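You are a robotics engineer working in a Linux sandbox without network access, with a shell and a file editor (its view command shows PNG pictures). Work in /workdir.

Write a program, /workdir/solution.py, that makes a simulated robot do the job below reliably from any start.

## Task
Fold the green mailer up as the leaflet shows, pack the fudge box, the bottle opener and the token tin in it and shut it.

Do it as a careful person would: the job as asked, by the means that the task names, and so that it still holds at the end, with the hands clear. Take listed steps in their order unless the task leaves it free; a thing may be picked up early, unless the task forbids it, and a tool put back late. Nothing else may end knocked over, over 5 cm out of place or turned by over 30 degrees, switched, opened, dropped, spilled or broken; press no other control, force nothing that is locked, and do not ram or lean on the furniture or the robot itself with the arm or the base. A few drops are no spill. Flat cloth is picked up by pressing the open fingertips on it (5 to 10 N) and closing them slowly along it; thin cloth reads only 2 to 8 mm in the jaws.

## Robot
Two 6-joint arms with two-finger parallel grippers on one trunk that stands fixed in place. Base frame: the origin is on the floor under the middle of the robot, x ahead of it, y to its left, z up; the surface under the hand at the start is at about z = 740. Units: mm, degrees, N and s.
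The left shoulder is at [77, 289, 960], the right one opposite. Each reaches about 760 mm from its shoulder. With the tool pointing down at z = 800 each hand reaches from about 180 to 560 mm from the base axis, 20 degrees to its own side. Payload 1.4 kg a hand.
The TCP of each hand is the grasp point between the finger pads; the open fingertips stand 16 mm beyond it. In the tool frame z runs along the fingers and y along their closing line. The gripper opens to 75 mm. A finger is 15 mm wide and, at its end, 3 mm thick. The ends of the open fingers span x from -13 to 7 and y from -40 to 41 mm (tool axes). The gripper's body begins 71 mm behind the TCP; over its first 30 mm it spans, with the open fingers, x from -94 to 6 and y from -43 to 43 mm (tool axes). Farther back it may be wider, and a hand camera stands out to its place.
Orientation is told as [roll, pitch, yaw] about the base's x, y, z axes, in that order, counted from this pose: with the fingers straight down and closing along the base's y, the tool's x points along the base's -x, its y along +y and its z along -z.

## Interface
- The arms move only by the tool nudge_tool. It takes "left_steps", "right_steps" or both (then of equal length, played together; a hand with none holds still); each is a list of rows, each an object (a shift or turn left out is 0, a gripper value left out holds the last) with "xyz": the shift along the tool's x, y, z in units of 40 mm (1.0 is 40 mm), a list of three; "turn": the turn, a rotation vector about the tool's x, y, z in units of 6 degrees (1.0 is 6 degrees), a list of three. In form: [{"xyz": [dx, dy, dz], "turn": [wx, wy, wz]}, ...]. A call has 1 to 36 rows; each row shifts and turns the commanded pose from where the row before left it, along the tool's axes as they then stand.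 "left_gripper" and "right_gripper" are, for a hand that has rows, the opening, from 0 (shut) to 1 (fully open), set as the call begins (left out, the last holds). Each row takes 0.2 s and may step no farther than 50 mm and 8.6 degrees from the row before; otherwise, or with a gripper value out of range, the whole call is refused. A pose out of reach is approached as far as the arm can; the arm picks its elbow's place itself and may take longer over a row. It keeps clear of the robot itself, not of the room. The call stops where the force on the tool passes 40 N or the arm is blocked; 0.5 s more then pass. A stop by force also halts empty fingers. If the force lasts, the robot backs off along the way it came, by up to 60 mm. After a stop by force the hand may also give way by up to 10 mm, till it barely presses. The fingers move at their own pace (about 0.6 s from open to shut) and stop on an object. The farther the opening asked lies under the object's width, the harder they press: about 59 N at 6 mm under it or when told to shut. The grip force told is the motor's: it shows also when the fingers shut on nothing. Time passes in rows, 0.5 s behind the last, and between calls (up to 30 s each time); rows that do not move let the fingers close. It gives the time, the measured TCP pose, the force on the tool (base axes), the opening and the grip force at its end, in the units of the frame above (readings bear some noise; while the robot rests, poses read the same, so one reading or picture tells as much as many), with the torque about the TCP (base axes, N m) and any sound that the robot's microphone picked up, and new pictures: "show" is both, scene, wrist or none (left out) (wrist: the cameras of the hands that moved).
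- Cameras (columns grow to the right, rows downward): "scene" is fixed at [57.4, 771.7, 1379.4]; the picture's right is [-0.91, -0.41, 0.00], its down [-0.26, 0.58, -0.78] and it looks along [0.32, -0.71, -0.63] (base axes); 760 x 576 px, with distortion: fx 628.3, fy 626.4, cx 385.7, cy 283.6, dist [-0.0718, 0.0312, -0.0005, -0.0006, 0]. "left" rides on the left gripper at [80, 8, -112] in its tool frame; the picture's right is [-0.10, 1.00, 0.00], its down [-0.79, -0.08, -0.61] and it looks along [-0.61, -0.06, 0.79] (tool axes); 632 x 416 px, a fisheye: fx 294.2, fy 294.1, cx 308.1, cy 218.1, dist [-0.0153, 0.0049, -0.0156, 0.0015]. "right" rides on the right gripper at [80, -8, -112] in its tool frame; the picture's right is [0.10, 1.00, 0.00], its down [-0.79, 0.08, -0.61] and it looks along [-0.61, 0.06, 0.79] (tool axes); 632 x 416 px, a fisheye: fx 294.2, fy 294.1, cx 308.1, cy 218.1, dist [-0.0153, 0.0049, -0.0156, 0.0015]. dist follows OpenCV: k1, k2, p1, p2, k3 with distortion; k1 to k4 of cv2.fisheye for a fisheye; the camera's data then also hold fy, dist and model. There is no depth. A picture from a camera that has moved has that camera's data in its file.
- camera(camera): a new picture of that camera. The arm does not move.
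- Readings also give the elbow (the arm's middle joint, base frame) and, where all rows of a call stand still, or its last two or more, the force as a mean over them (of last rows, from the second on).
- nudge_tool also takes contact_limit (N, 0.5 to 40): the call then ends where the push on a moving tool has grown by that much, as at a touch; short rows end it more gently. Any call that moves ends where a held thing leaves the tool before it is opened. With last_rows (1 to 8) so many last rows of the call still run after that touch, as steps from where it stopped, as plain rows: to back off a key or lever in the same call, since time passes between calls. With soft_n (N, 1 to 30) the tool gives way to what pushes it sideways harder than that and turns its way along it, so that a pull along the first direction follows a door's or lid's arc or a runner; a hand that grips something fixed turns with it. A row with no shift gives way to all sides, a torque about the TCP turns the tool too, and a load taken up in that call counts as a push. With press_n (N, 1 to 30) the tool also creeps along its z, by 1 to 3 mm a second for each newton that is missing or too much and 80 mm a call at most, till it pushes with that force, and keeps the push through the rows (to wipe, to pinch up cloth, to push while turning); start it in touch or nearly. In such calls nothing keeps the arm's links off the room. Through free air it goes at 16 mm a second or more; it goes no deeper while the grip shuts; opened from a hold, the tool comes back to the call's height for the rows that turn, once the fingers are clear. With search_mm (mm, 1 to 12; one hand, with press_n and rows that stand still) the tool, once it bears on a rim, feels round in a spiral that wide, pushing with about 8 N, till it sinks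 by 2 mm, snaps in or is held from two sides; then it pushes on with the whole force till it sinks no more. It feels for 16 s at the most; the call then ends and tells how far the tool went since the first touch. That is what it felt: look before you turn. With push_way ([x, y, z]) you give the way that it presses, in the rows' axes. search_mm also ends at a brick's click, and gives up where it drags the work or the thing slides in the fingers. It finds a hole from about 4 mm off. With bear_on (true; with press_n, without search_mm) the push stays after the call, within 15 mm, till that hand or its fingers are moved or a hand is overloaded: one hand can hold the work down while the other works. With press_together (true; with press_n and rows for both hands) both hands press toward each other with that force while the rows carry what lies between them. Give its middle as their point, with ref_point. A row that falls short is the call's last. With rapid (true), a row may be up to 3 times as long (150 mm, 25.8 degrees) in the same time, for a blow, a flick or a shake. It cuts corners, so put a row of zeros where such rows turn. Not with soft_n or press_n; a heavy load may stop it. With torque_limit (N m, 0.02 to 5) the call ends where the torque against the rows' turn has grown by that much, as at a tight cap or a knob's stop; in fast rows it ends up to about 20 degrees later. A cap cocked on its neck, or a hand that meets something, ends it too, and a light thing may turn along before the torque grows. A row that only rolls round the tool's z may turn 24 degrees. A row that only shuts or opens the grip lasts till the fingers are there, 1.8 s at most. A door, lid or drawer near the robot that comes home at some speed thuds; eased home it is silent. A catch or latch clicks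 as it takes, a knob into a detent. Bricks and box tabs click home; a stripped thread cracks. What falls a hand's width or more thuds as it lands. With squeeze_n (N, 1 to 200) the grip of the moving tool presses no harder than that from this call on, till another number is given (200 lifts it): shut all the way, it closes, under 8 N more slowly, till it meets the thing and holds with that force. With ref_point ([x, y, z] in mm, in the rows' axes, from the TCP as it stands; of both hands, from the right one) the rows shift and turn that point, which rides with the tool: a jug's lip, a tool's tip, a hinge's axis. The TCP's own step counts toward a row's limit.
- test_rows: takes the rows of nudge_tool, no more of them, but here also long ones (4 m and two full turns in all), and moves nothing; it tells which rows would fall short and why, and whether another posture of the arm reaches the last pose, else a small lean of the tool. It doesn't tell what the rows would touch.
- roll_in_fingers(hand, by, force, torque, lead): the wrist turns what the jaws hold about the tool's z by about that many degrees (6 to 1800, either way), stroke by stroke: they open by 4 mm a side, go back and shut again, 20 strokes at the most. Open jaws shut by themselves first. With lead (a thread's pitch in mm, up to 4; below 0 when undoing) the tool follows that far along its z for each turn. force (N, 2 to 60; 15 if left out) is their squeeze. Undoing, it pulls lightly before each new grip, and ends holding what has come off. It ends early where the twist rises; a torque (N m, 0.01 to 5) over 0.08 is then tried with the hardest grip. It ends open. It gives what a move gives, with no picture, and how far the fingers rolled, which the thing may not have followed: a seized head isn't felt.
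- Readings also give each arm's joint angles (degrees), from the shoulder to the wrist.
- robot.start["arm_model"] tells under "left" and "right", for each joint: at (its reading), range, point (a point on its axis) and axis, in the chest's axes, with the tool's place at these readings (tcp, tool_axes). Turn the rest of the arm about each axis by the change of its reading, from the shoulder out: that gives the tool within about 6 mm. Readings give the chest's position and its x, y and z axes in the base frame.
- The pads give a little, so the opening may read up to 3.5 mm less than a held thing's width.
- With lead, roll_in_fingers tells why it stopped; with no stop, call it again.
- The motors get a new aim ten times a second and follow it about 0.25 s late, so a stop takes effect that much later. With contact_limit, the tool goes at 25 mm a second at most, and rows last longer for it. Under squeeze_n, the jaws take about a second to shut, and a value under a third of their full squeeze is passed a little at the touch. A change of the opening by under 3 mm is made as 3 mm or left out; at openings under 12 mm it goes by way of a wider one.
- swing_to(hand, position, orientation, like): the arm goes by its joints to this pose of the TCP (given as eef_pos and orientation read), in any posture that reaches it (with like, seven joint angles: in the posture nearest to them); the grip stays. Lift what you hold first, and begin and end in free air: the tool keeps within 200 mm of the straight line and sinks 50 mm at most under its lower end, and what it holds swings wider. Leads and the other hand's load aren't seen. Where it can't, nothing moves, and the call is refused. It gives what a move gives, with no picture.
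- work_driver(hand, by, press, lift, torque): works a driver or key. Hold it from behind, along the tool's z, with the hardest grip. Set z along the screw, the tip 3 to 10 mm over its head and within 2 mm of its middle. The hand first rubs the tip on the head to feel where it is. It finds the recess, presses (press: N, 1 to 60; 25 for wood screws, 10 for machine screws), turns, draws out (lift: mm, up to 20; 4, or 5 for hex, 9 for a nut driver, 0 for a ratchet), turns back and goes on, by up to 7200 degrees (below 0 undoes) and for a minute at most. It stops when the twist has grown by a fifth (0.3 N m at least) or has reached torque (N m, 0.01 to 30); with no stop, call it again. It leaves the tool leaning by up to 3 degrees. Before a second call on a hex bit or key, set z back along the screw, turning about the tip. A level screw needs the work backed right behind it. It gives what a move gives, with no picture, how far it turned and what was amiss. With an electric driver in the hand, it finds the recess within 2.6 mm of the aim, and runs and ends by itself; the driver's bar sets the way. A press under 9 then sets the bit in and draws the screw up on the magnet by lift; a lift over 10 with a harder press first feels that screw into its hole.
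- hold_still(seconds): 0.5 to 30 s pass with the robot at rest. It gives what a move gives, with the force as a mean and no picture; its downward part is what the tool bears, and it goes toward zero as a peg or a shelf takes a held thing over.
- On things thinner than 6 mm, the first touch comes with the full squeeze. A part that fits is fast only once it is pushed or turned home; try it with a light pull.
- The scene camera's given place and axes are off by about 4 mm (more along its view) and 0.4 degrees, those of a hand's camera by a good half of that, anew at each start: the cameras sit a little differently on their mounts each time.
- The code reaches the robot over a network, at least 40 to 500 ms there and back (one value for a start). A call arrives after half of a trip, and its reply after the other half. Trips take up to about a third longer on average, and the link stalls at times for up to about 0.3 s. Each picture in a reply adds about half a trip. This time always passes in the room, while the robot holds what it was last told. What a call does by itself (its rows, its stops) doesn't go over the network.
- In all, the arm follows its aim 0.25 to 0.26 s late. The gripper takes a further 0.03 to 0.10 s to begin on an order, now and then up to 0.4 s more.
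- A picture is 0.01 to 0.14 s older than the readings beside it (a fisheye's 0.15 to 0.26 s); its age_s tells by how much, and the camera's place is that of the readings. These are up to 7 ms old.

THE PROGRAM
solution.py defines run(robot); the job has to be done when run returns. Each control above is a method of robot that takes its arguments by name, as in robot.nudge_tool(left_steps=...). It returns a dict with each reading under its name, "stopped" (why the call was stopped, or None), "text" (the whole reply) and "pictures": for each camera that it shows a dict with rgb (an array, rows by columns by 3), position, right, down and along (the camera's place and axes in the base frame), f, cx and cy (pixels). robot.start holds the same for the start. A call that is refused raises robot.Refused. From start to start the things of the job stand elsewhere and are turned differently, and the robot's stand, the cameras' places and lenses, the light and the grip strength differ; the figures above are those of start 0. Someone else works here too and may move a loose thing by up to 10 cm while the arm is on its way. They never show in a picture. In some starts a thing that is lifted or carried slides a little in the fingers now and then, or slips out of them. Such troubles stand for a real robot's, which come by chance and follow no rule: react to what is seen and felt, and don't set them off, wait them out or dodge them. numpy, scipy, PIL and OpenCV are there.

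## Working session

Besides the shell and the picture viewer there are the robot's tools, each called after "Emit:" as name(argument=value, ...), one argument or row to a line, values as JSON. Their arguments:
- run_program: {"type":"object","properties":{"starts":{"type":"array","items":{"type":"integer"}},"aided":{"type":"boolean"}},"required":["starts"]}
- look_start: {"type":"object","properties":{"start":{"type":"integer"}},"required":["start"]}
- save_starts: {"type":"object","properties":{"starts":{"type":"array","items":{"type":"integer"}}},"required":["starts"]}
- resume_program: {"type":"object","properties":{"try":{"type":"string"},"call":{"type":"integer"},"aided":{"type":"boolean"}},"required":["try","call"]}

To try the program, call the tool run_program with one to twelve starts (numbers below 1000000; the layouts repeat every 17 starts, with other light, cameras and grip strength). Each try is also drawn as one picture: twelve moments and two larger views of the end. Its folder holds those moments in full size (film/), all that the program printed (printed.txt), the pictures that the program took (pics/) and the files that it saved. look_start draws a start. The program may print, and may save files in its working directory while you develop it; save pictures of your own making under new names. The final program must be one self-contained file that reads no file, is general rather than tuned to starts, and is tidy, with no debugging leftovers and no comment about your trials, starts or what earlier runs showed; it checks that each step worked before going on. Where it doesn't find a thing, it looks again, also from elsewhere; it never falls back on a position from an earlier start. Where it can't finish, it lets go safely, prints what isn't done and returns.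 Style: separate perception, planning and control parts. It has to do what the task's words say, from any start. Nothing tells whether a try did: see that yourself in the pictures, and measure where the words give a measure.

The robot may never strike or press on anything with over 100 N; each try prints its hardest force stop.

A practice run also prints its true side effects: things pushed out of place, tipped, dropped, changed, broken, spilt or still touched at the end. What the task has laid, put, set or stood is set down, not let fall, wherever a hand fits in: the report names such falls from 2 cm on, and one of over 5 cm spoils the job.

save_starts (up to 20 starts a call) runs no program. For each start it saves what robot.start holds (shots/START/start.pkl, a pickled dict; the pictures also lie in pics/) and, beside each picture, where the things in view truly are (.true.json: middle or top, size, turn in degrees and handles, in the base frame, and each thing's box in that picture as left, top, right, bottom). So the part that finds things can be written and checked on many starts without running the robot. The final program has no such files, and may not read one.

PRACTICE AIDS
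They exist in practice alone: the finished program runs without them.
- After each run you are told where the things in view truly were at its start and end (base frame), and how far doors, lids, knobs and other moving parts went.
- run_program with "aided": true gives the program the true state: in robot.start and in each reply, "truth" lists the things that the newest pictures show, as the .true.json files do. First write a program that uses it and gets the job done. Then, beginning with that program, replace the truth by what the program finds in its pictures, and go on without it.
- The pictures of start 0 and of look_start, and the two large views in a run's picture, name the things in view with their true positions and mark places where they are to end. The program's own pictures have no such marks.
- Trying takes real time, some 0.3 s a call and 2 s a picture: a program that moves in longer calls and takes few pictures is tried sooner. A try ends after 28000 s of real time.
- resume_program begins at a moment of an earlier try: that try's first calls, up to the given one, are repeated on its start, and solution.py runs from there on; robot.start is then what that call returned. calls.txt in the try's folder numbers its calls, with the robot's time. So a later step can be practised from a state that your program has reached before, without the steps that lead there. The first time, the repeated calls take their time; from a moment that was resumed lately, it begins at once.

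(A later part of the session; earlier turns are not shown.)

```bash
cd /workdir && cat src/f_ctl.py x/dbg.py x/dev.py
```

```text
# ======================================================================
# Control: the arms, commanded in true room coordinates
# ======================================================================

TIP = np.array([0.0, 0, 16])   # the shut fingertips in the tool's frame
HAND_BALLS = np.array([[-25, 0, -35, 25], [-43, 25, -85, 30], [-43, -25, -85, 30], [-70, 0, -85, 28],
                       [85, 0, -118, 28], [-43, 0, -166, 45]], float)   # middle and radius, in the tool's frame
STAND = np.array([[0, 0, 835], [163, 440, 20]])                         # middle and half size
FORCE_STEP = 7.0   # a push changes by no more than this from row to row


class Trouble(Exception):
    """A step did not work."""


def wrenches(forces):
    """Forces, with a torque of zero where none is given."""
    forces = np.atleast_2d(forces)
    return np.pad(forces, ((0, 0), (0, 6 - forces.shape[1])))


class Arm:
    def __init__(self, name, start):
        self.name = name
        self.chain = Chain(start["arm_model"][name], np.array(start["chest position"]))
        self.errors = ERROR_MEAN.copy()
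        self.outward = 1 if name == "left" else -1
        self.sightings, self.tips, self.wood = [], [], None
        self.heading = np.zeros(6)
        self.push = np.zeros(6)   # the force and torque that the present aim is meant to give
        self.lags = np.array([-FRICTION_LAG, FRICTION_LAG])
        self.run_up = np.zeros(6)
        self.take(start)
        self.aim, self.aim_q, self.goal_q = self.reading, self.q, self.q
        self.mount = self.nominal_mount = inv(self.reading) @ View(start["pictures"][name]).pose

    def take(self, reply):
        turn = Rotation.from_euler("xyz", reply[self.name + "_orientation"], degrees=True).as_matrix()
        self.reading = frame(turn @ DOWN, reply[self.name + "_eef_pos"])
        self.q = self.chain.solve(self.reading, np.array(reply[self.name + "_joint angles"])[JOINTS])[0]
        self.force = np.array(reply.get(self.name + "_mean force", reply[self.name + "_wrist_force"]))
        self.width = reply[self.name + "_gripper_width"]

    @property
    def link_q(self):
        """The links' angles: the motors' angles less the play in the gears."""
        return self.q - BACKLASH * np.clip((self.aim_q - self.q) / FRICTION_LAG, -1, 1)

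    @property
    def pose(self):
        """Where the fingertips truly are."""
        return self.chain.true_pose(self.link_q, self.errors) @ shift(*TIP)

    @property
    def goal(self):
        """Where the fingertips were last sent."""
        return self.chain.true_pose(self.goal_q, self.errors) @ shift(*TIP)

    def camera_at(self, q):
        return self.chain.true_pose(q, self.errors) @ self.mount

    def easy_lean(self, points, more=0):
        """The lean toward the shoulder that brings points on the table well within reach."""
        home = self.chain.points[0, :2] - np.asarray(points)[..., :2]
        return unit(home) * (more + np.maximum(0, np.linalg.norm(home, axis=-1, keepdims=True) - 440) * 0.23)

    def bearing(self, point):
        """The direction from the shoulder to a point."""
        x, y = np.asarray(point)[:2] - self.chain.points[0, :2]
        return np.degrees(np.arctan2(y, x))

    def posture(self, poses):
        """Joint angles for fingertip poses, found from the arm's middle posture, and by how much each is missed."""
        return self.chain.solve(poses @ shift(*-TIP), MIDDLE_POSTURE, self.errors)

    def ease(self, poses, obstacles=None):
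        """How far from joint limits (degrees), the stand and obstacles (mm) the poses are; below 0 they won't do."""
        q, miss = self.posture(poses)
        limits = np.minimum(q - self.chain.limits[:, 0], self.chain.limits[:, 1] - q).min(-1)
        tool = self.chain.read_pose(q)
        balls = (tool[..., None, :3, :3] @ HAND_BALLS[:, :3, None])[..., 0] + tool[..., None, :3, 3]
        stand = (np.linalg.norm(np.maximum(0, np.abs(balls - STAND[0]) - STAND[1]), axis=-1) - HAND_BALLS[:, 3]).min(-1)
        room = limits + 99 if obstacles is None else (distances(balls, obstacles) - HAND_BALLS[:, 3]).min(-1)
        return np.minimum.reduce([limits - 5, stand - 30, room - 12]) - 10 * (miss > 1) * miss

    def joints_for(self, poses):
        """Joint angles along a way of fingertip poses, from the present posture on, and by how much each is missed."""
        q, miss = self.chain.solve(poses @ shift(*-TIP), self.goal_q, self.errors)
        for _ in range(4):
            first = (miss > 1).argmax()
            if first:
                q[first:], miss[first:] = self.chain.solve(poses[first:] @ shift(*-TIP), q[first - 1], self.errors)
        return q, miss

    def plan(self, poses, forces):
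        """Joint aims that follow the poses in spite of friction, and push with the forces."""
        q, miss = self.joints_for(poses)
        if miss.max() > 5:
            raise Trouble(f"the {self.name} hand cannot reach {np.round(poses[miss.argmax(), :3, 3])}")
        jacobian = self.chain.jacobian(q, TIP) * np.repeat([np.degrees(1e-3), 1], 3)[:, None]
        aims = []
        for row, extra in zip(q, (jacobian * forces[..., None]).sum(1) / STIFFNESS):
            moved = row - self.goal_q
            self.heading = np.clip(self.heading + moved / 0.15, -1, 1)
            self.run_up = np.where(moved * self.run_up >= 0, self.run_up + moved, moved)
            aims.append(row + self.lead(self.heading) + extra)
            self.goal_q = row
        self.push = forces[-1]
        return np.array(aims)

    def lead(self, heading):
        """How far the aim has to run ahead of joints that move this way."""
        return self.lags.mean(0) + heading * ((self.lags[1] - self.lags[0]) / 2 + BACKLASH)

    def learn_lags(self):
        """After a free move, note how far each joint that ran a good way stayed behind its aim."""
        for way, sign in enumerate((-1, 1)):
            lag = sign * np.clip(sign * (self.aim_q - self.q), 0.3 * FRICTION_LAG, 1.7 * FRICTION_LAG)
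            self.lags[way] += np.where(sign * self.run_up > 3, 0.25 * (lag - self.lags[way]), 0)

    def correction(self):
        """A joint aim that takes each joint the rest of the way to its goal."""
        miss = self.goal_q - self.link_q
        lag = self.aim_q - self.q
        far = np.abs(miss) > 0.15
        onward = lag * np.sign(miss) > 0.6 * FRICTION_LAG
        aim = np.where(onward, self.aim_q + 0.8 * miss, self.goal_q + self.lead(0.8 * np.sign(miss)))
        self.heading = np.where(far, np.sign(miss), self.heading)
        return np.where(far, aim, self.aim_q)


class Rig:
    """Both arms."""

    def __init__(self, robot):
        self.robot = robot
        self.left, self.right = Arm("left", robot.start), Arm("right", robot.start)
        self.arms = [self.left, self.right]
        self.reply = robot.start
        self.carrying = False
        self.clicks = 0

    def take(self, reply):
        self.reply = reply
        self.clicks += str(reply.get("heard")).count("click")
        for arm in self.arms:
            arm.take(reply)

    def send(self, aims, grips=None, **options):
        """Play joint aims, {arm: rows}."""
        count = max(len(a) for a in aims.values())
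        tracks = {arm: np.vstack([arm.aim_q, a] + [a[-1:]] * (count - len(a))) for arm, a in aims.items()}
        strides = np.array([gap(p[1:], p[:-1]) for p in (arm.chain.read_pose(t) for arm, t in tracks.items())])
        parts = np.maximum(np.linalg.norm(strides[..., :3], axis=-1) / 45, np.linalg.norm(strides[..., 3:], axis=-1) / 8)
        times = np.concatenate([i + np.arange(1, n + 1) / n for i, n in enumerate(parts.max(0).astype(int) + 1)])
        while len(times):
            call = dict(options)
            for arm, track in tracks.items():
                q = np.array([np.interp(times[:36], np.arange(count + 1), joint) for joint in track.T]).T
                poses = arm.chain.read_pose(q)
                steps = inv(np.concatenate([[arm.aim], poses[:-1]])) @ poses
                call[arm.name + "_steps"] = [{"xyz": (s[:3, 3] / 40).tolist(), "turn": (unrot(s) / 6).tolist()}
                                             for s in steps]
                if grips and arm in grips:
                    call[arm.name + "_gripper"] = float(np.clip(grips[arm] / 75, 0, 1))
                arm.aim, arm.aim_q = poses[-1], q[-1]
            self.take(self.robot.nudge_tool(**call))
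            times = times[36:]
            if self.reply["stopped"] or "short by" in self.reply["text"]:
                log("STOP", self.reply["stopped"], [l for l in self.reply["text"].split("\n") if "short" in l])
                return self.recover(tracks, grips, options)

    def recover(self, tracks, grips, options):
        """A stop cancels the aims of both arms. Fingers that merely slid off the card go on; all else is trouble."""
        reason = self.reply["stopped"] or "a hand fell short of its pose"
        done = sum(np.abs(track[1:] - arm.q).sum(1) for arm, track in tracks.items()).argmin()
        rest = {arm: tracks[arm][1 + done:] if arm in tracks else arm.aim_q[None] for arm in self.arms}
        wishes = {arm: (arm.goal_q, arm.push) for arm in self.arms}
        for arm in self.arms:
            self.anchor(arm)
        if self.carrying or "left the tool" not in reason:
            raise Trouble(reason)
        for arm in self.arms:
            arm.goal_q, arm.push = wishes[arm]
        self.send({arm: np.vstack([np.linspace(arm.q, rows[0], 3, endpoint=False), rows]) for arm, rows in rest.items()}, grips, **options)

    def anchor(self, arm):
        """After a stop, give the arm a known aim again: the pose that it is in."""
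        arm.aim, arm.aim_q, arm.goal_q, arm.push = arm.reading, arm.q, arm.q, np.zeros(6)
        turn = Rotation.from_matrix(arm.aim[:3, :3] @ DOWN).as_euler("xyz", degrees=True)
        try:
            self.take(self.robot.swing_to(hand=arm.name, position=arm.aim[:3, 3].tolist(), orientation=turn.tolist()))
        except self.robot.Refused as e:
            log("refused", e)

    def move(self, paths, speed=150, push=None, grips=None, wait=0, rest=1, **options):
        """Take the fingertips through poses, {arm: poses}, in step with each other. push: {arm: force or forces}."""
        ways = {arm: np.concatenate([[arm.goal], np.reshape(p, (-1, 4, 4))]) for arm, p in paths.items()}
        legs = np.array([gap(w[1:], w[:-1]) for w in ways.values()])
        lengths = np.maximum(np.linalg.norm(legs[..., :3], axis=-1), 4 * np.linalg.norm(legs[..., 3:], axis=-1)).max(0)
        marks = np.concatenate([[0], np.cumsum(lengths + 1e-3)])
        pushes = {arm: wrenches((push or {}).get(arm, np.zeros(3))) + np.zeros((len(lengths), 1)) for arm in ways}
        ramp = int(max(np.linalg.norm((pushes[arm][0] - arm.push)[:3]) for arm in ways) / FORCE_STEP)
        count, wait = int(marks[-1] / (0.2 * speed)) + 1, max(wait, ramp)
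        at = np.interp(np.arange(1 - wait, count + 1) / count * marks[-1], marks, np.arange(len(marks)))
        leg = np.minimum(at.astype(int), len(lengths) - 1)
        aims = {}
        for (arm, way), steps in zip(ways.items(), legs):
            poses = nudged(way[leg], steps[leg] * (at - leg)[:, None])
            forces = pushes[arm][leg]
            forces[:ramp] = np.linspace(arm.push, forces[0], ramp + 2)[1:-1]
            rows = arm.plan(poses, forces)
            aims[arm] = np.vstack([rows] + [rows[-1:]] * rest)
        self.send(aims, grips, **options)
        if rest >= 2 and not push:
            for arm in aims:
                arm.learn_lags()

    def travel(self, goals, speed=220, rest=2, **options):
        """Straight through free air to poses, {arm: pose}, turning the hand the way that its joints allow."""
        paths = {}
        for arm, goal in goals.items():
            by_joints = arm.chain.true_pose(np.linspace(arm.goal_q, arm.posture(goal)[0], 9)[1:], arm.errors) @ shift(*TIP)
            by_joints[-1] = goal
            straight = frame(by_joints[:, :3, :3], np.linspace(arm.goal[:3, 3], goal[:3, 3], 9)[1:])
            paths[arm] = straight if arm.joints_for(straight)[1].max() < 1 else by_joints
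        self.move(paths, speed, rest=rest, **options)

    def press(self, forces, first=0.08):
        """Lean on what the fingertips touch, building the forces up gently."""
        shares = [s for s in (0.08, 0.16, 0.3, 0.6, 1, 1) if s >= first]
        self.send({arm: arm.plan(np.array([arm.goal] * len(shares)), arm.push + np.outer(shares, wrenches(force) - arm.push))
                   for arm, force in forces.items()})

    def settle(self, *arms, within=1.2, tries=3):
        """Bring free hands the last millimetres to their goals."""
        for _ in range(tries):
            off = [arm for arm in arms if np.linalg.norm(arm.pose[:3, 3] - arm.goal[:3, 3]) > within]
            if off:
                self.send({arm: np.array([arm.correction()] * 2) for arm in off})

    def grip(self, widths, **options):
        self.send({arm: arm.aim_q[None] for arm in widths}, widths, **options)

    def look(self, arm):
        """A new picture from a hand's camera, placed by the error model."""
        self.seen = self.robot.camera(camera=arm.name)
        view = View(self.seen["pictures"][arm.name])
        view.arm, view.q, view.pose = arm, arm.link_q, arm.camera_at(arm.link_q)
        arm.wood = view.name_colours(arm.wood, arm.mount, arm.width)
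        return view


def hand(point, yaw=0, lean=(0, 0)):
    """A fingertip pose: fingers down, the hand's bulk toward yaw, then the wrist leant over toward lean (x, y)."""
    return frame(rot(np.asarray(lean, float) @ [[0, 1, 0], [-1, 0, 0]]) @ rot([0, 0, yaw]) @ DOWN, point)


class Bench:
    """The mailer's frame; with side -1 it is mirrored, so that one plan serves both ends."""

    def __init__(self, box, side=1, slack=1.0):
        self.frame = box @ np.diag([side, 1.0, 1, 1])
        self.slack = np.array([slack, 1])   # the share of each lean that is used
        self.flip = np.diag([1, side, 1.0, 1])

    def place(self, poses):
        return self.frame @ np.asarray(poses) @ self.flip

    def hand(self, points, yaw, lean=(0, 0)):
        return self.place(hand(points, yaw, self.slack * lean))

    def vector(self, v):
        return np.asarray(v, float) @ self.frame[:3, :3].T

    def wrench(self, force, lever):
        force = self.vector(force)
        return np.concatenate([force, np.cross(self.vector(lever), force) / 1000])

    def tip(self, arm):
        return apply(inv(self.frame), arm.pose[:3, 3])
import pickle, json, os, sys, time
LOG=open('log.txt','w')
def _f(x):
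    if isinstance(x,np.ndarray): return np.round(x.astype(float),1).tolist()
    if isinstance(x,(float,np.floating)): return round(float(x),2)
    if isinstance(x,dict): return {k:_f(v) for k,v in x.items()}
    if isinstance(x,(list,tuple)): return [_f(v) for v in x]
    return x
def log(*a): print(*[_f(x) for x in a],file=LOG,flush=True)
def tru(reply):
    o={}
    for t in reply.get('truth',[]):
        n=t['name'].replace('green mailer ','').replace('left','L').replace('right','R').replace(' wall','')
        if 'now' in t: o[n]=t['now'] if abs(t["now"])>1.2 else None
        elif n=='green mailer': o['M']=t['centre']+[t['yaw'],t['tilt']]
    return ' '.join(f'{k}={v}' for k,v in sorted(o.items()) if v is not None)
JOB=None;DRY=globals().get('DRY',False);TRUTH={};GAUGE=np.eye(4);NV=[0]
TN={'front':'front wall','back':'back wall','lid':'lid','tuck':'tuck flap'}
for _s,_n in((-1,'left'),(1,'right')):
    for _k,_v in{'front ear':'front ear','back ear':'back ear','outer':'outer wall','top':'wall top','inner':'inner wall','wing':'lid wing'}.items(): TN[_k,_s]=f'{_n} {_v}'
def short(k): return k if isinstance(k,str) else 'LxR'[k[1]+1]+''.join(w[0] for w in k[0].split())
def tpose(n):
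    t=TRUTH.get(n);return None if t is None else GAUGE@flat_pose(*t['centre'][:2],t['yaw'])
def tangles(): return {k:TRUTH['green mailer '+v]['now'] for k,v in TN.items() if 'green mailer '+v in TRUTH}
def note(t,arm=None,bench=None):
    rig=JOB.rig;x=[]
    if arm:
        B=bench.frame[:3,:3].T
        x=[bench.tip(arm),'lag',B@gap(arm.goal,arm.pose)[:3],'w',arm.width,'F',[int(np.linalg.norm(a.force)) for a in rig.arms]]
    log(round(rig.reply['t'],1),t,*x,tru(rig.reply))
    if any(x['name']=='green mailer' and x['centre'][2]<700 for x in rig.reply.get('truth',[])): raise Fatal('fell')
class Fatal(Exception): pass
def note_item(item):
    p=tpose(item.name)
    if p is not None: log('   item err',item.name,gap(item.pose,p)[[0,1,5]],'z',TRUTH[item.name]['centre'][2],'tilt',TRUTH[item.name]['tilt'])
_take=Rig.take
def _t(self,reply):
    _take(self,reply)
    for l in reply.get('text','').split('\n'):
        if l.strip() and not l.startswith(('t:','left','right','chest','truth','stops so','stopped in')) and not DRY: log('  TXT',reply.get('t'),l[:150])
Rig.take=_t
_look=Rig.look;SAVED=open('views.pkl','wb');LOOKS=[]
def _l(self,arm):
    v=_look(self,arm);TRUTH.update({t['name']:t for t in self.seen.get('truth',[])});NV[0]+=1;LOOKS.append(NV[0])
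    if not DRY:
        pickle.dump(dict(kind='view',n=NV[0],t=self.reply['t'],arm=arm.name,pose=v.pose,q=v.q,wood=arm.wood,mount=arm.mount,width=arm.width,truth=self.seen.get('truth'),gauge=GAUGE,
            pic=dict(self.seen['pictures'][arm.name],rgb=cv2.imencode('.png',np.uint8(v.rgb),[cv2.IMWRITE_PNG_COMPRESSION,1])[1])),SAVED);SAVED.flush()
    return v
Rig.look=_l
_measure=Scout.measure
def _m(self,arms,changes):
    TRUTH.clear();LOOKS.clear();box,angles=self.box,dict(self.angles);t0=time.process_time()
    if DRY: self.angles.update(changes)
    ok=_measure(self,arms,changes);M,A=tpose('green mailer'),tangles()
    if DRY: self.box,self.angles=box,{**angles,**changes}
    pickle.dump(dict(kind='measure',views=list(LOOKS),box=box,angles=angles,changes=changes,M=M,A=A,stage=STAGE[0]),SAVED);SAVED.flush()
    log(round(self.rig.reply['t'],1),'SEEN' if ok else 'UNSEEN',self.box[:2,3],round(yaw_of(self.box),1),' '.join(f'{short(k)}:{self.angles[k]:.0f}' for k in CREASES if k in changes or abs(self.angles[k]-angles[k])>3),f'cpu {time.process_time()-t0:.1f}')
    if M is not None:
        e=gap(self.box,M)[[0,1,5]];bad={short(k):(round(self.angles[k]),round(a)) for k,a in A.items() if abs(self.angles[k]-a)>3}
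        log('   ERR',e,bad)
        if TRUTH['green mailer']['centre'][2]<700: raise Fatal('fell')
        if OVERRIDE:
            if np.abs(e).max()>4 or not ok: self.box=M;log('   override pose')
            for k,a in A.items():
                if abs(self.angles[k]-a)>6 or not ok: self.angles[k]=a
            return True
    return ok
Scout.measure=_m;STAGE=['']
def run(robot):
    global JOB,GAUGE
    if FROM:
        S=pickle.load(open(FROM,'rb'));rig=Rig.__new__(Rig);rig.robot=robot;rig.reply=robot.start;rig.carrying=False;rig.clicks=0;job=Job(rig)
        for i,n in enumerate(('left','right')):
            a=Arm.__new__(Arm);a.__dict__=S['arms'][i];c=Chain.__new__(Chain);c.__dict__=a.chain;a.chain=c;setattr(rig,n,a)
        rig.arms=[rig.left,rig.right];job.__dict__.update(S['job']);GAUGE=S['gauge'];job.table=Table.__new__(Table);job.table.__dict__=S['table']
        for it,p in zip(job.items,S['poses']): it.pose=p
    else: job=Job(Rig(robot));rig=job.rig
    JOB=job
    if DRY: robot.sync(rig)
    def mark(n):
        STAGE[0]=n
        pickle.dump(dict(arms=[dict(a.__dict__,chain=a.chain.__dict__) for a in rig.arms],job={k:v for k,v in job.__dict__.items() if k not in('rig','items','table')},
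            poses=[i.pose for i in job.items],table=job.table.__dict__,gauge=GAUGE,t=rig.reply['t']),open(n.replace(' ','_')+'.pkl','wb'))
        log('==',n,rig.reply['t'])
    n='survey'
    try:
        if not FROM:
            job.survey();M=tpose('green mailer')
            if M is not None: GAUGE=job.box@inv(M)
            log('SURVEY',job.box[:2,3],yaw_of(job.box),'gauge',gap(GAUGE,np.eye(4))[[0,1,5]],job.table.__dict__)
            for it in job.items: note_item(it)
        on=not FROM
        for i,st in enumerate(job.stages()):
            on=on or i==FIRST
            if on:
                n=f'{i:02d} {st.name}';mark(n);job.achieve(st)
                if i==LAST: break
        mark('99 end');print('done',round(rig.reply['t']))
    except (Trouble,Fatal) as e: log('FAILED',n,e);print('failed',n,e)
```

```bash
cd /workdir && ./mk -16 0 99 nodry && tail -5 solution.py
```

```text
            if on:
                n=f'{i:02d} {st.name}';mark(n);job.achieve(st)
                if i==LAST: break
        mark('99 end');print('done',round(rig.reply['t']))
    except (Trouble,Fatal) as e: log('FAILED',n,e);print('failed',n,e)
```

Emit:
run_program(
  starts=[19,20,23,34],
  aided=true,
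)

```text
start 19: the program ran to its end; ended at 985 s after 576 calls; force stops 2, the hardest at 40 N; side effects: none; picture: runs/051_start19/film.png
truly, at the start (base frame, mm): green mailer middle [480.0, 88.0, 741.0], turned 176.0 degrees; fudge box middle [513.0, 330.0, 748.0], turned -172.0 degrees; green mailer inside top [480.0, 84.0, 743.0], turned 176.0 degrees; bottle opener middle [519.0, -334.0, 748.0], turned 176.0 degrees; token tin middle [366.0, -216.0, 748.0], turned 48.0 degrees; green mailer right inner wall middle [281.0, 101.0, 741.0], turned to 0.0 degrees (shut 90.0, open 0.0); green mailer right wall top middle [315.0, 98.0, 741.0], turned to 0.0 degrees (shut 90.0, open 0.0); green mailer right front ear middle [365.0, 185.0, 741.0], turned to -0.0 degrees (shut 90.0, open 0.0); green mailer right outer wall middle [350.0, 96.0, 741.0], turned to -0.0 degrees (shut 90.0, open 0.0); green mailer right lid wing middle [359.0, -85.0, 741.0], turned to 0.0 degrees (shut 90.0, open 0.0); green mailer right back ear middle [353.0, 7.0, 741.0], turned to 0.0 degrees (shut 90.0, open 0.0); green mailer tuck flap middle [463.0, -176.0, 741.0], turned to -0.0 degrees (shut 90.0, open 0.0); green mailer front wall middle [486.0, 178.0, 741.0], turned to 0.0 degrees (shut 90.0, open 0.0); green mailer lid middle [469.0, -91.0, 741.0], turned to -0.0 degrees (shut 90.0, open 0.0); green mailer back wall middle [474.0, -2.0, 741.0], turned to -0.0 degrees (shut 90.0, open 0.0); green mailer left lid wing middle [579.0, -99.0, 741.0], turned to 0.0 degrees (shut 90.0, open 0.0)
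truly, at the end (base frame, mm): green mailer middle [411.0, 3.0, 741.0], turned -89.0 degrees; fudge box middle [429.0, 493.0, 748.0], turned -174.0 degrees; green mailer inside top [415.0, 3.0, 743.0], turned -89.0 degrees; bottle opener middle [594.0, -325.0, 748.0], turned 178.0 degrees; token tin middle [352.0, -380.0, 748.0], turned 48.0 degrees; green mailer left lid wing middle [477.0, 115.0, 862.0], turned to -1.2 degrees (shut 90.0, open 0.0); green mailer right lid wing middle [481.0, -106.0, 862.0], turned to 0.1 degrees (shut 90.0, open 0.0); green mailer left inner wall middle [407.0, 180.0, 781.0], turned to 2.5 degrees (shut 90.0, open 0.0); green mailer right wall top middle [413.0, -92.0, 804.0], turned to 93.4 degrees (shut 90.0, open 0.0); green mailer left wall top middle [408.0, 166.0, 750.0], turned to 58.0 degrees (shut 90.0, open 0.0); green mailer left front ear middle [375.0, 100.0, 773.0], turned to 84.4 degrees (shut 90.0, open 0.0); green mailer right front ear middle [379.0, -93.0, 773.0], turned to 89.5 degrees (shut 90.0, open 0.0); green mailer right outer wall middle [413.0, -95.0, 773.0], turned to 89.6 degrees (shut 90.0, open 0.0); green mailer right inner wall middle [413.0, -88.0, 773.0], turned to 85.9 degrees (shut 90.0, open 0.0); green mailer left back ear middle [443.0, 102.0, 773.0], turned to 82.6 degrees (shut 90.0, open 0.0); green mailer tuck flap middle [473.0, 4.0, 944.0], turned to 31.8 degrees (shut 90.0, open 0.0)
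truly, parts that move: green mailer right inner wall turns from 90 (shut) to 0 (open) degrees: 0 at the start, 0 to 112.2 on the way, 85.9 at the end; green mailer right wall top turns from 90 (shut) to 0 (open) degrees: 0 at the start, -0.2 to 98.2 on the way, 93.4 at the end; green mailer right front ear turns from 90 (shut) to 0 (open) degrees: -0 at the start, -62.1 to 150 on the way, 89.5 at the end; green mailer right outer wall turns from 90 (shut) to 0 (open) degrees: -0 at the start, -0.1 to 90.8 on the way, 89.6 at the end; green mailer right lid wing turns from 90 (shut) to 0 (open) degrees: 0 at the start, -0.1 to 0.2 on the way, 0.1 at the end; green mailer right back ear turns from 90 (shut) to 0 (open) degrees: 0 at the start, -76.1 to 143 on the way, 89.5 at the end; green mailer tuck flap turns from 90 (shut) to 0 (open) degrees: -0 at the start, -0.1 to 54.8 on the way, 31.8 at the end; green mailer front wall turns from 90 (shut) to 0 (open) degrees: 0 at the start, -0.1 to 159 on the way, 87.4 at the end
failed 10 roll the left side it did not work to roll the left side

start 20: the program ran to its end; ended at 1282 s after 718 calls; force stops 0; side effects: none; picture: runs/051_start20/film.png
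truly, at the start (base frame, mm): green mailer middle [362.0, -13.0, 741.0], turned -122.0 degrees; fudge box middle [423.0, 450.0, 748.0], turned 77.0 degrees; green mailer inside top [366.0, -15.0, 743.0], turned -122.0 degrees; bottle opener middle [504.0, -336.0, 748.0], turned -177.0 degrees; token tin middle [307.0, -312.0, 748.0], turned -152.0 degrees; green mailer right back ear middle [373.0, -163.0, 741.0], turned to 0.0 degrees (shut 90.0, open 0.0); green mailer right outer wall middle [293.0, -123.0, 741.0], turned to -0.0 degrees (shut 90.0, open 0.0); green mailer right wall top middle [274.0, -152.0, 741.0], turned to 0.0 degrees (shut 90.0, open 0.0); green mailer right inner wall middle [256.0, -181.0, 741.0], turned to 0.0 degrees (shut 90.0, open 0.0); green mailer right lid wing middle [456.0, -202.0, 741.0], turned to 0.0 degrees (shut 90.0, open 0.0); green mailer back wall middle [439.0, -61.0, 741.0], turned to -0.0 degrees (shut 90.0, open 0.0); green mailer right front ear middle [222.0, -68.0, 741.0], turned to -0.0 degrees (shut 90.0, open 0.0); green mailer lid middle [514.0, -108.0, 741.0], turned to -0.0 degrees (shut 90.0, open 0.0); green mailer front wall middle [286.0, 36.0, 741.0], turned to 0.0 degrees (shut 90.0, open 0.0); green mailer left front ear middle [351.0, 138.0, 741.0], turned to -0.0 degrees (shut 90.0, open 0.0); green mailer tuck flap middle [586.0, -154.0, 741.0], turned to -0.0 degrees (shut 90.0, open 0.0)
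truly, at the end (base frame, mm): green mailer middle [447.0, 2.0, 741.0], turned -95.0 degrees; bottle opener middle [426.0, 28.0, 751.0], turned -97.0 degrees; green mailer right wall top middle [438.0, -93.0, 804.0], turned to 93.2 degrees (shut 90.0, open 0.0); green mailer right lid wing middle [434.0, -85.0, 801.0], turned to 88.6 degrees (shut 90.0, open 0.0); green mailer left wall top middle [455.0, 97.0, 804.0], turned to 93.2 degrees (shut 90.0, open 0.0); green mailer left lid wing middle [450.0, 89.0, 801.0], turned to 88.6 degrees (shut 90.0, open 0.0); green mailer right outer wall middle [438.0, -96.0, 773.0], turned to 89.6 degrees (shut 90.0, open 0.0); green mailer tuck flap middle [369.0, 9.0, 849.0], turned to 0.7 degrees (shut 90.0, open 0.0); green mailer left outer wall middle [456.0, 100.0, 773.0], turned to 89.6 degrees (shut 90.0, open 0.0); green mailer lid middle [450.0, 2.0, 823.0], turned to 70.3 degrees (shut 90.0, open 0.0); green mailer front wall middle [388.0, 7.0, 773.0], turned to 89.6 degrees (shut 90.0, open 0.0)
truly, parts that move: green mailer right back ear turns from 90 (shut) to 0 (open) degrees: 0 at the start, -75.5 to 148.4 on the way, 89.5 at the end; green mailer right outer wall turns from 90 (shut) to 0 (open) degrees: -0 at the start, -0.1 to 90.4 on the way, 89.6 at the end; green mailer right wall top turns from 90 (shut) to 0 (open) degrees: 0 at the start, 0 to 98.3 on the way, 93.2 at the end; green mailer right inner wall turns from 90 (shut) to 0 (open) degrees: 0 at the start, -0.1 to 109.1 on the way, 86.2 at the end; green mailer right lid wing turns from 90 (shut) to 0 (open) degrees: 0 at the start, -24.9 to 95.5 on the way, 88.6 at the end; green mailer back wall turns from 90 (shut) to 0 (open) degrees: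 -0 at the start, -0.1 to 160.4 on the way, 91.2 at the end; green mailer right front ear turns from 90 (shut) to 0 (open) degrees: -0 at the start, -53.6 to 149 on the way, 89.5 at the end; green mailer lid turns from 90 (shut) to 0 (open) degrees: -0 at the start, -28.7 to 88.1 on the way, 70.3 at the end
failed 16 tuck the lid in it did not work to tuck the lid in

start 23: the program ran to its end; ended at 759 s after 421 calls; force stops 1, the hardest at 40 N; side effects: none; picture: runs/051_start23/film.png
truly, at the start (base frame, mm): green mailer middle [432.0, 162.0, 741.0], turned -70.0 degrees; fudge box middle [340.0, 460.0, 748.0], turned -114.0 degrees; green mailer inside top [436.0, 164.0, 743.0], turned -70.0 degrees; bottle opener middle [330.0, -302.0, 748.0], turned 149.0 degrees; token tin middle [610.0, -87.0, 748.0], turned -169.0 degrees; green mailer right front ear middle [389.0, 18.0, 741.0], turned to -0.0 degrees (shut 90.0, open 0.0); green mailer left front ear middle [307.0, 246.0, 741.0], turned to -0.0 degrees (shut 90.0, open 0.0); green mailer left outer wall middle [388.0, 285.0, 741.0], turned to -0.0 degrees (shut 90.0, open 0.0); green mailer left wall top middle [377.0, 317.0, 741.0], turned to 0.0 degrees (shut 90.0, open 0.0); green mailer left inner wall middle [365.0, 350.0, 741.0], turned to 0.0 degrees (shut 90.0, open 0.0); green mailer right inner wall middle [499.0, -25.0, 741.0], turned to 0.0 degrees (shut 90.0, open 0.0); green mailer front wall middle [347.0, 132.0, 741.0], turned to 0.0 degrees (shut 90.0, open 0.0); green mailer right wall top middle [488.0, 7.0, 741.0], turned to 0.0 degrees (shut 90.0, open 0.0); green mailer right outer wall middle [476.0, 40.0, 741.0], turned to -0.0 degrees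 (shut 90.0, open 0.0); green mailer left back ear middle [475.0, 306.0, 741.0], turned to 0.0 degrees (shut 90.0, open 0.0); green mailer back wall middle [518.0, 193.0, 741.0], turned to -0.0 degrees (shut 90.0, open 0.0)
truly, at the end (base frame, mm): green mailer middle [446.0, -195.0, 801.0], turned -122.0 degrees; fudge box middle [340.0, 460.0, 748.0], turned -114.0 degrees; green mailer inside top [448.0, -196.0, 797.0], turned -122.0 degrees; bottle opener middle [350.0, -419.0, 748.0], turned 150.0 degrees; token tin middle [476.0, -386.0, 748.0], turned -169.0 degrees; green mailer front wall middle [461.0, -203.0, 865.0], turned to 90.1 degrees (shut 90.0, open 0.0); green mailer right front ear middle [414.0, -287.0, 840.0], turned to 89.5 degrees (shut 90.0, open 0.0); green mailer right inner wall middle [423.0, -288.0, 809.0], turned to 84.7 degrees (shut 90.0, open 0.0); green mailer right outer wall middle [419.0, -295.0, 809.0], turned to 89.6 degrees (shut 90.0, open 0.0); green mailer left front ear middle [517.0, -124.0, 838.0], turned to 84.0 degrees (shut 90.0, open 0.0); green mailer left outer wall middle [517.0, -86.0, 799.0], turned to 3.6 degrees (shut 90.0, open 0.0); green mailer right lid wing middle [499.0, -360.0, 758.0], turned to 1.5 degrees (shut 90.0, open 0.0); green mailer lid middle [557.0, -266.0, 756.0], turned to -9.9 degrees (shut 90.0, open 0.0); green mailer left wall top middle [538.0, -61.0, 800.0], turned to 66.4 degrees (shut 90.0, open 0.0); green mailer left inner wall middle [571.0, -68.0, 807.0], turned to 0.3 degrees (shut 90.0, open 0.0); green mailer left lid wing middle [617.0, -173.0, 755.0], turned to 1.3 degrees (shut 90.0, open 0.0)
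truly, parts that move: green mailer right front ear turns from 90 (shut) to 0 (open) degrees: -0 at the start, -68.1 to 145.4 on the way, 89.5 at the end; green mailer left front ear turns from 90 (shut) to 0 (open) degrees: -0 at the start, -68.1 to 147.6 on the way, 84 at the end; green mailer left outer wall turns from 90 (shut) to 0 (open) degrees: -0 at the start, -0 to 14.5 on the way, 3.6 at the end; green mailer left wall top turns from 90 (shut) to 0 (open) degrees: 0 at the start, -0.1 to 150.4 on the way, 66.4 at the end; green mailer left inner wall turns from 90 (shut) to 0 (open) degrees: 0 at the start, -0.1 to 12.8 on the way, 0.3 at the end; green mailer right inner wall turns from 90 (shut) to 0 (open) degrees: 0 at the start, 0 to 112.2 on the way, 84.7 at the end; green mailer front wall turns from 90 (shut) to 0 (open) degrees: 0 at the start, 0 to 160.9 on the way, 90.1 at the end; green mailer right wall top turns from 90 (shut) to 0 (open) degrees: 0 at the start, 0 to 98.4 on the way, 94.6 at the end
failed 10 roll the left side it did not work to turn the mailer

start 34: the program ran to its end; ended at 981 s after 561 calls; force stops 1, the hardest at 40 N; side effects: none; picture: runs/051_start34/film.png
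truly, at the start (base frame, mm): green mailer middle [362.0, 49.0, 741.0], turned 65.0 degrees; fudge box middle [244.0, 335.0, 748.0], turned -111.0 degrees; green mailer inside top [359.0, 50.0, 743.0], turned 65.0 degrees; bottle opener middle [499.0, -297.0, 748.0], turned -38.0 degrees; token tin middle [206.0, -227.0, 748.0], turned -25.0 degrees; green mailer back wall middle [281.0, 88.0, 741.0], turned to -0.0 degrees (shut 90.0, open 0.0); green mailer right back ear middle [334.0, 196.0, 741.0], turned to 0.0 degrees (shut 90.0, open 0.0); green mailer right outer wall middle [418.0, 166.0, 741.0], turned to -0.0 degrees (shut 90.0, open 0.0); green mailer lid middle [200.0, 126.0, 741.0], turned to -0.0 degrees (shut 90.0, open 0.0); green mailer right lid wing middle [247.0, 226.0, 741.0], turned to 0.0 degrees (shut 90.0, open 0.0); green mailer right wall top middle [433.0, 198.0, 741.0], turned to 0.0 degrees (shut 90.0, open 0.0); green mailer left back ear middle [230.0, -22.0, 741.0], turned to 0.0 degrees (shut 90.0, open 0.0); green mailer front wall middle [444.0, 10.0, 741.0], turned to 0.0 degrees (shut 90.0, open 0.0); green mailer left inner wall middle [277.0, -131.0, 741.0], turned to 0.0 degrees (shut 90.0, open 0.0); green mailer left wall top middle [292.0, -100.0, 741.0], turned to 0.0 degrees (shut 90.0, open 0.0); green mailer left outer wall middle [307.0, -69.0, 741.0], turned to -0.0 degrees (shut 90.0, open 0.0)
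truly, at the end (base frame, mm): green mailer middle [415.0, -10.0, 741.0], turned -85.0 degrees; fudge box middle [348.0, 496.0, 748.0], turned -66.0 degrees; green mailer inside top [419.0, -9.0, 743.0], turned -85.0 degrees; bottle opener middle [469.0, -424.0, 748.0], turned -36.0 degrees; token tin middle [206.0, -227.0, 748.0], turned -25.0 degrees; green mailer left lid wing middle [472.0, 106.0, 862.0], turned to 0.2 degrees (shut 90.0, open 0.0); green mailer right lid wing middle [491.0, -114.0, 862.0], turned to 0.1 degrees (shut 90.0, open 0.0); green mailer left inner wall middle [400.0, 163.0, 780.0], turned to 0.5 degrees (shut 90.0, open 0.0); green mailer right wall top middle [423.0, -105.0, 804.0], turned to 93.5 degrees (shut 90.0, open 0.0); green mailer right outer wall middle [423.0, -108.0, 773.0], turned to 89.6 degrees (shut 90.0, open 0.0); green mailer left wall top middle [401.0, 152.0, 748.0], turned to 68.5 degrees (shut 90.0, open 0.0); green mailer right inner wall middle [423.0, -101.0, 773.0], turned to 85.8 degrees (shut 90.0, open 0.0); green mailer left front ear middle [374.0, 85.0, 772.0], turned to 83.8 degrees (shut 90.0, open 0.0); green mailer tuck flap middle [484.0, -4.0, 946.0], turned to 15.2 degrees (shut 90.0, open 0.0); green mailer right back ear middle [456.0, -102.0, 772.0], turned to 89.5 degrees (shut 90.0, open 0.0); green mailer left back ear middle [440.0, 91.0, 772.0], turned to 82.4 degrees (shut 90.0, open 0.0)
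truly, parts that move: green mailer back wall turns from 90 (shut) to 0 (open) degrees: -0 at the start, -0.3 to 159.9 on the way, 88.6 at the end; green mailer right back ear turns from 90 (shut) to 0 (open) degrees: 0 at the start, -74.2 to 149.1 on the way, 89.5 at the end; green mailer right outer wall turns from 90 (shut) to 0 (open) degrees: -0 at the start, -0 to 90.4 on the way, 89.6 at the end; green mailer lid turns from 90 (shut) to 0 (open) degrees: -0 at the start, -26.2 to 24.1 on the way, -5.1 at the end; green mailer right lid wing turns from 90 (shut) to 0 (open) degrees: 0 at the start, -0.1 to 0.2 on the way, 0.1 at the end; green mailer right wall top turns from 90 (shut) to 0 (open) degrees: 0 at the start, 0 to 96.1 on the way, 93.5 at the end; green mailer left back ear turns from 90 (shut) to 0 (open) degrees: 0 at the start, -74.2 to 145.1 on the way, 82.4 at the end; green mailer front wall turns from 90 (shut) to 0 (open) degrees: 0 at the start, 0 to 158.8 on the way, 89.9 at the end
failed 10 roll the left side it did not work to roll the left side
```

```bash
cd /workdir && cat sg && ./sg 051_start19 10 11 "M,front,back,L outer,L top,L inner,L back ear,L front ear" | grep -v steer | cut -c1-220 | head -70
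```

```text
#!/bin/bash
# ./sg RUN_start FROM TO keys : stage log
./lg2 $1 "$4" | sed -n "/^== $2/,/^== $3/p" | grep -vE "^fit|^\[" | sed -E 's/ back ear=/be=/g;s/ front ear=/fe=/g;s/ outer=/o=/g;s/ top=/t=/g;s/ inner=/i=/g;s/ lid wing=/w=/g;s/ flap//;s/ cpu [0-9.]+//;s/stopped in row//;s/the force on the tool passed its limit at//;s/\(the readings.*//' | grep -v ^STOP
== 10 roll the left side 756.0
765.6 tipped [42.7 -62.7 51.5] lag [-1 1.7 0.8] w 2.6 F [1 6] M=[424 8 754 -89 7] back=88.1 front=88.1
767.2 under [216.6 -16.4 8.8] lag [-0.6 1.4 0.2] w 0 F [6 7] M=[424 9 754 -89 7] front=88.2
769.7 down [33.8 -60.3 45] lag [1.2 -0.7 -1] w 29.4 F [5 7] Li=2.8 Lo=3.6 Lt=2.9 M=[427 11 745 -89 2]
  TXT 780.3 the right forearm leant on something up to 6 N
780.3 pinned [95.3 -18.5 43.1] lag [-1.8 3.5 23.9] w 0 F [5 6] Li=1.3 M=[422 1 749 -85 4]
  TXT 783.6 the right forearm leant on something up to 6 N
783.6 raised [123.7 -14.1 77.1] lag [1.3 -0.9 -2.1] w 0 F [4 4] Lbe=84.9 Li=13.8 Lo=17.7 Lt=73.7 M=[415 -16 756 -79 15] front=86.0
  TXT 784.8 the right forearm leant on something up to 5 N
  TXT 786.5 the right forearm leant on something up to 5 N
786.5 rolling -2 [90.6 -28 69.3] lag [2.1 8 1.2] w 47 F [5 4] Lfe=68.9 Li=9 Lo=11.5 Lt=110.9 M=[408 -23 756 -74 14] front=87.5
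  TXT 789.1 the right forearm leant on something up to 6 N
789.1 rolling -1 [75.3 -19.2 60.8] lag [2.9 -0.8 0.5] w 47 F [6 1] Lbe=84.8 Li=3 Lo=5.9 Lt=63.4 M=[414 -70 746 -80 5] front=87.7
790.8 rolling -0.3 [76.9 -13.2 58.6] lag [0.6 -6.8 -1.7] w 47 F [6 2] Li=2.7 Lo=5.5 Lt=60.4 M=[413 -75 747 -81 6]
792.4 rolling -0.8 [78.1 -27.5 38.5] lag [-1 7.5 7.5] w 47 F [6 2] Lbe=84.7 Lo=4.2 Lt=60.1 M=[414 -76 746 -82 4] front=87.8
793.9 rolling -1.8 [73.7 -28.9 25.8] lag [3.3 8.9 7.2] w 47 F [6 2] Lo=3 Lt=60.3 M=[421 -82 743 -83 1] back=87.9
795.3 near [80.1 -28 13.7] lag [6.5 8 5.5] w 28.2 F [3 3] Li=3.1 Lo=1.5 Lt=64.4 M=[422 -83 742 -84 1]
797.2 shut [87 -18.5 25.1] lag [8 -1.5 -0.1] w 2.2 F [6 2] Lfe=69 Li=5.3 Lo=6.7 Lt=75.4 M=[416 -62 744 -89 1] front=87.9
TROUBLE the side wall is not between the fingers
807.4 SEEN [411.9 -78.4] -84.7 front:88 back:88 Lo:10 Lt:61 Rw:3
   ERR [1.1 -0.3 0.1] {'Rt': [90 94] 'Ri': [90 86] 'Rw': [3 0]}
816.8 gripped [34.7 -61.7 40.5] lag [0.3 0.7 1.5] w 2.6 F [6 2] Lbe=84.6 M=[419 -75 741 -85 0] back=88 front=88.1
826.6 SEEN [400 1.4] -89.7 front:88 Lo:5
   ERR [-0.5 0.6 0.1] {'Rt': [90 94] 'Ri': [90 86]}
836.4 tipped [40.7 -62.1 51.9] lag [1.1 1.1 0.4] w 2.6 F [2 5] Li=2.6 Lo=5 Lt=58 M=[406 3 755 -89 8] back=88.1 front=88.3
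838 under [215.9 -18 9] lag [0.1 3 -0] w 0 F [6 6] 
840.6 down [34.2 -62.6 44] lag [0.8 1.6 0] w 29.4 F [5 6] M=[407 3 741 -90 0]
851.3 pinned [89 -15.6 63.8] lag [4.5 0.6 3.2] w 0 F [4 20] 
  TXT 852.7 the right forearm leant on something up to 10 N
TROUBLE  4 (right hand): the arm was blocked; the commanded pose is now the measured one
865 SEEN [387.8 -20] -80.1 front:88 back:89 tuck:30 Lo:4 Lt:59
   ERR [0.2 0.1 -0.2] {'Rt': [90 94] 'Ri': [90 86]}
875.1 tipped [44.6 -60.8 49.8] lag [-2.8 -0.2 2.5] w 2.6 F [2 6] Li=2.4 Lo=4.5 Lt=57.7 M=[396 -19 754 -80 7] back=88 front=88.4
876.7 under [216.7 -21.6 6.9] lag [-0.7 6.6 2.1] w 0 F [4 5] M=[395 -19 754 -80 7]
879.3 down [36.2 -62.2 43] lag [-1.2 1.2 1] w 29.4 F [4 5] M=[395 -17 741 -80 0]
889.9 pinned [95.2 -19.2 66] lag [-1.7 4.2 1] w 0 F [3 23] 
893.2 raised [124.1 -18.6 77.3] lag [0.9 3.6 -2.3] w 0 F [4 23] Lbe=84.5 Li=2.6 Lo=5.2 Lt=58.2 Rbe=90 Rfe=90
896.1 rolling -2 [88 -21.5 74.4] lag [4.8 1.5 -3.9] w 46.7 F [4 25] Lfe=83.5
898.7 rolling -1 [77.5 -21 59.6] lag [0.7 1 1.7] w 46.7 F [5 24] Lfe=89.9 front=88.5
900.4 rolling -0.8 [78.2 -22.4 52.9] lag [-0.7 2.4 3.9] w 46.7 F [5 25] Lfe=86.5 Li=2.5
902 rolling -1.7 [73.4 -22.7 43.4] lag [3.6 2.7 2.7] w 46.7 F [6 24] Lfe=94.6
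903.5 rolling -1.5 [75.6 -24.3 28.3] lag [1.4 4.3 4.7] w 46.7 F [6 25] Lfe=89.7
904.9 near [85.6 -27.4 14.7] lag [0.9 7.4 4.5] w 27.8 F [6 25] Lfe=91.4
906.7 shut [95.5 -27.9 18.2] lag [-0.5 7.9 6.8] w 2.2 F [7 24] Lfe=91.7 Lo=5.1 Lt=58.1 M=[394 -18 743 -79 1]
TROUBLE the side wall is not between the fingers
916.3 SEEN [386.6 -18.4] -78.8 front:90 back:89 Lo:7 Lt:58
   ERR [-0 0.7 0] {'Rt': [90 93] 'Ri': [90 86]}
924.9 gripped [37.1 -59.5 40.2] lag [-2.1 -1.5 1.8] w 2.6 F [7 2] Lfe=84.4 M=[396 -16 742 -79 0] Rbe=89.5 Rfe=89.5 back=88.3 front=88.6
934.1 SEEN [403.9 0.4] -89.4 front:88
   ERR [0.4 0.5 -0.6] {'Lfe': [67 84] 'Rt': [90 93] 'Ri': [90 86]}
943.6 tipped [45.8 -63.4 50.3] lag [-4.1 2.4 2] w 2.6 F [2 6] Lo=4.6 Lt=57.9 M=[409 -2 754 -89 7] front=88.7
945.3 under [216.4 -16.3 6.6] lag [-0.4 1.3 2.4] w 0 F [5 6] 
947.8 down [36.6 -61.5 43.4] lag [-1.6 0.5 0.6] w 29.4 F [5 6] M=[411 3 741 -89 0]
958.4 pinned [93.3 -21.9 66.1] lag [0.2 6.9 0.9] w 0 F [5 21] Rbe=89.8 Rfe=89.8
961.6 raised [122.8 -15.2 78.4] lag [2.2 0.2 -3.4] w 0 F [3 25] Li=2.6 Lo=5.2 Lt=58.2 Rbe=90 Rfe=90
964.2 rolling -2 [86.6 -24.4 72.5] lag [6.2 4.4 -2.1] w 46.7 F [5 24] Lbe=84.4
966.9 rolling -1 [76.9 -22.8 58.5] lag [1.3 2.8 2.7] w 46.7 F [5 26] Lfe=88
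968.5 rolling -0.7 [78.3 -23.1 52.1] lag [-0.8 3.1 4.8] w 46.7 F [6 25] Lfe=84.9
970.2 rolling -1.6 [71.3 -17.3 47.6] lag [5.8 -2.7 -1.5] w 46.7 F [6 25] Lfe=94.1 M=[412 3 741 -89 0]
  TXT 971.6 the left forearm leant on something up to 7 N
971.6 rolling -0.8 [70.8 -7.3 40.3] lag [6.2 -12.7 -7.3] w 46.7 F [7 25] Lfe=92.8
  TXT 973.1 the left forearm leant on something up to 6 N
973.1 near [72.4 -4.6 29.9] lag [14.1 -15.4 -10.6] w 27.5 F [6 26] Lfe=101.7 back=87.8
  TXT 974.9 the left forearm leant on something up to 6 N
974.9 shut [87.8 -0.3 31.6] lag [7.2 -19.7 -6.6] w 1.9 F [7 25] Lfe=98.3 M=[411 3 741 -89 0] front=87.2
TROUBLE the side wall is not between the fingers
984.6 SEEN [403.2 -0] -88.9 front:88 back:88 tuck:33 Lo:4 Lt:59
   ERR [0.6 0.1 -0] {'Rt': [90 93] 'Ri': [90 86]}
FAILED 10 roll the left side it did not work to roll the left side
```

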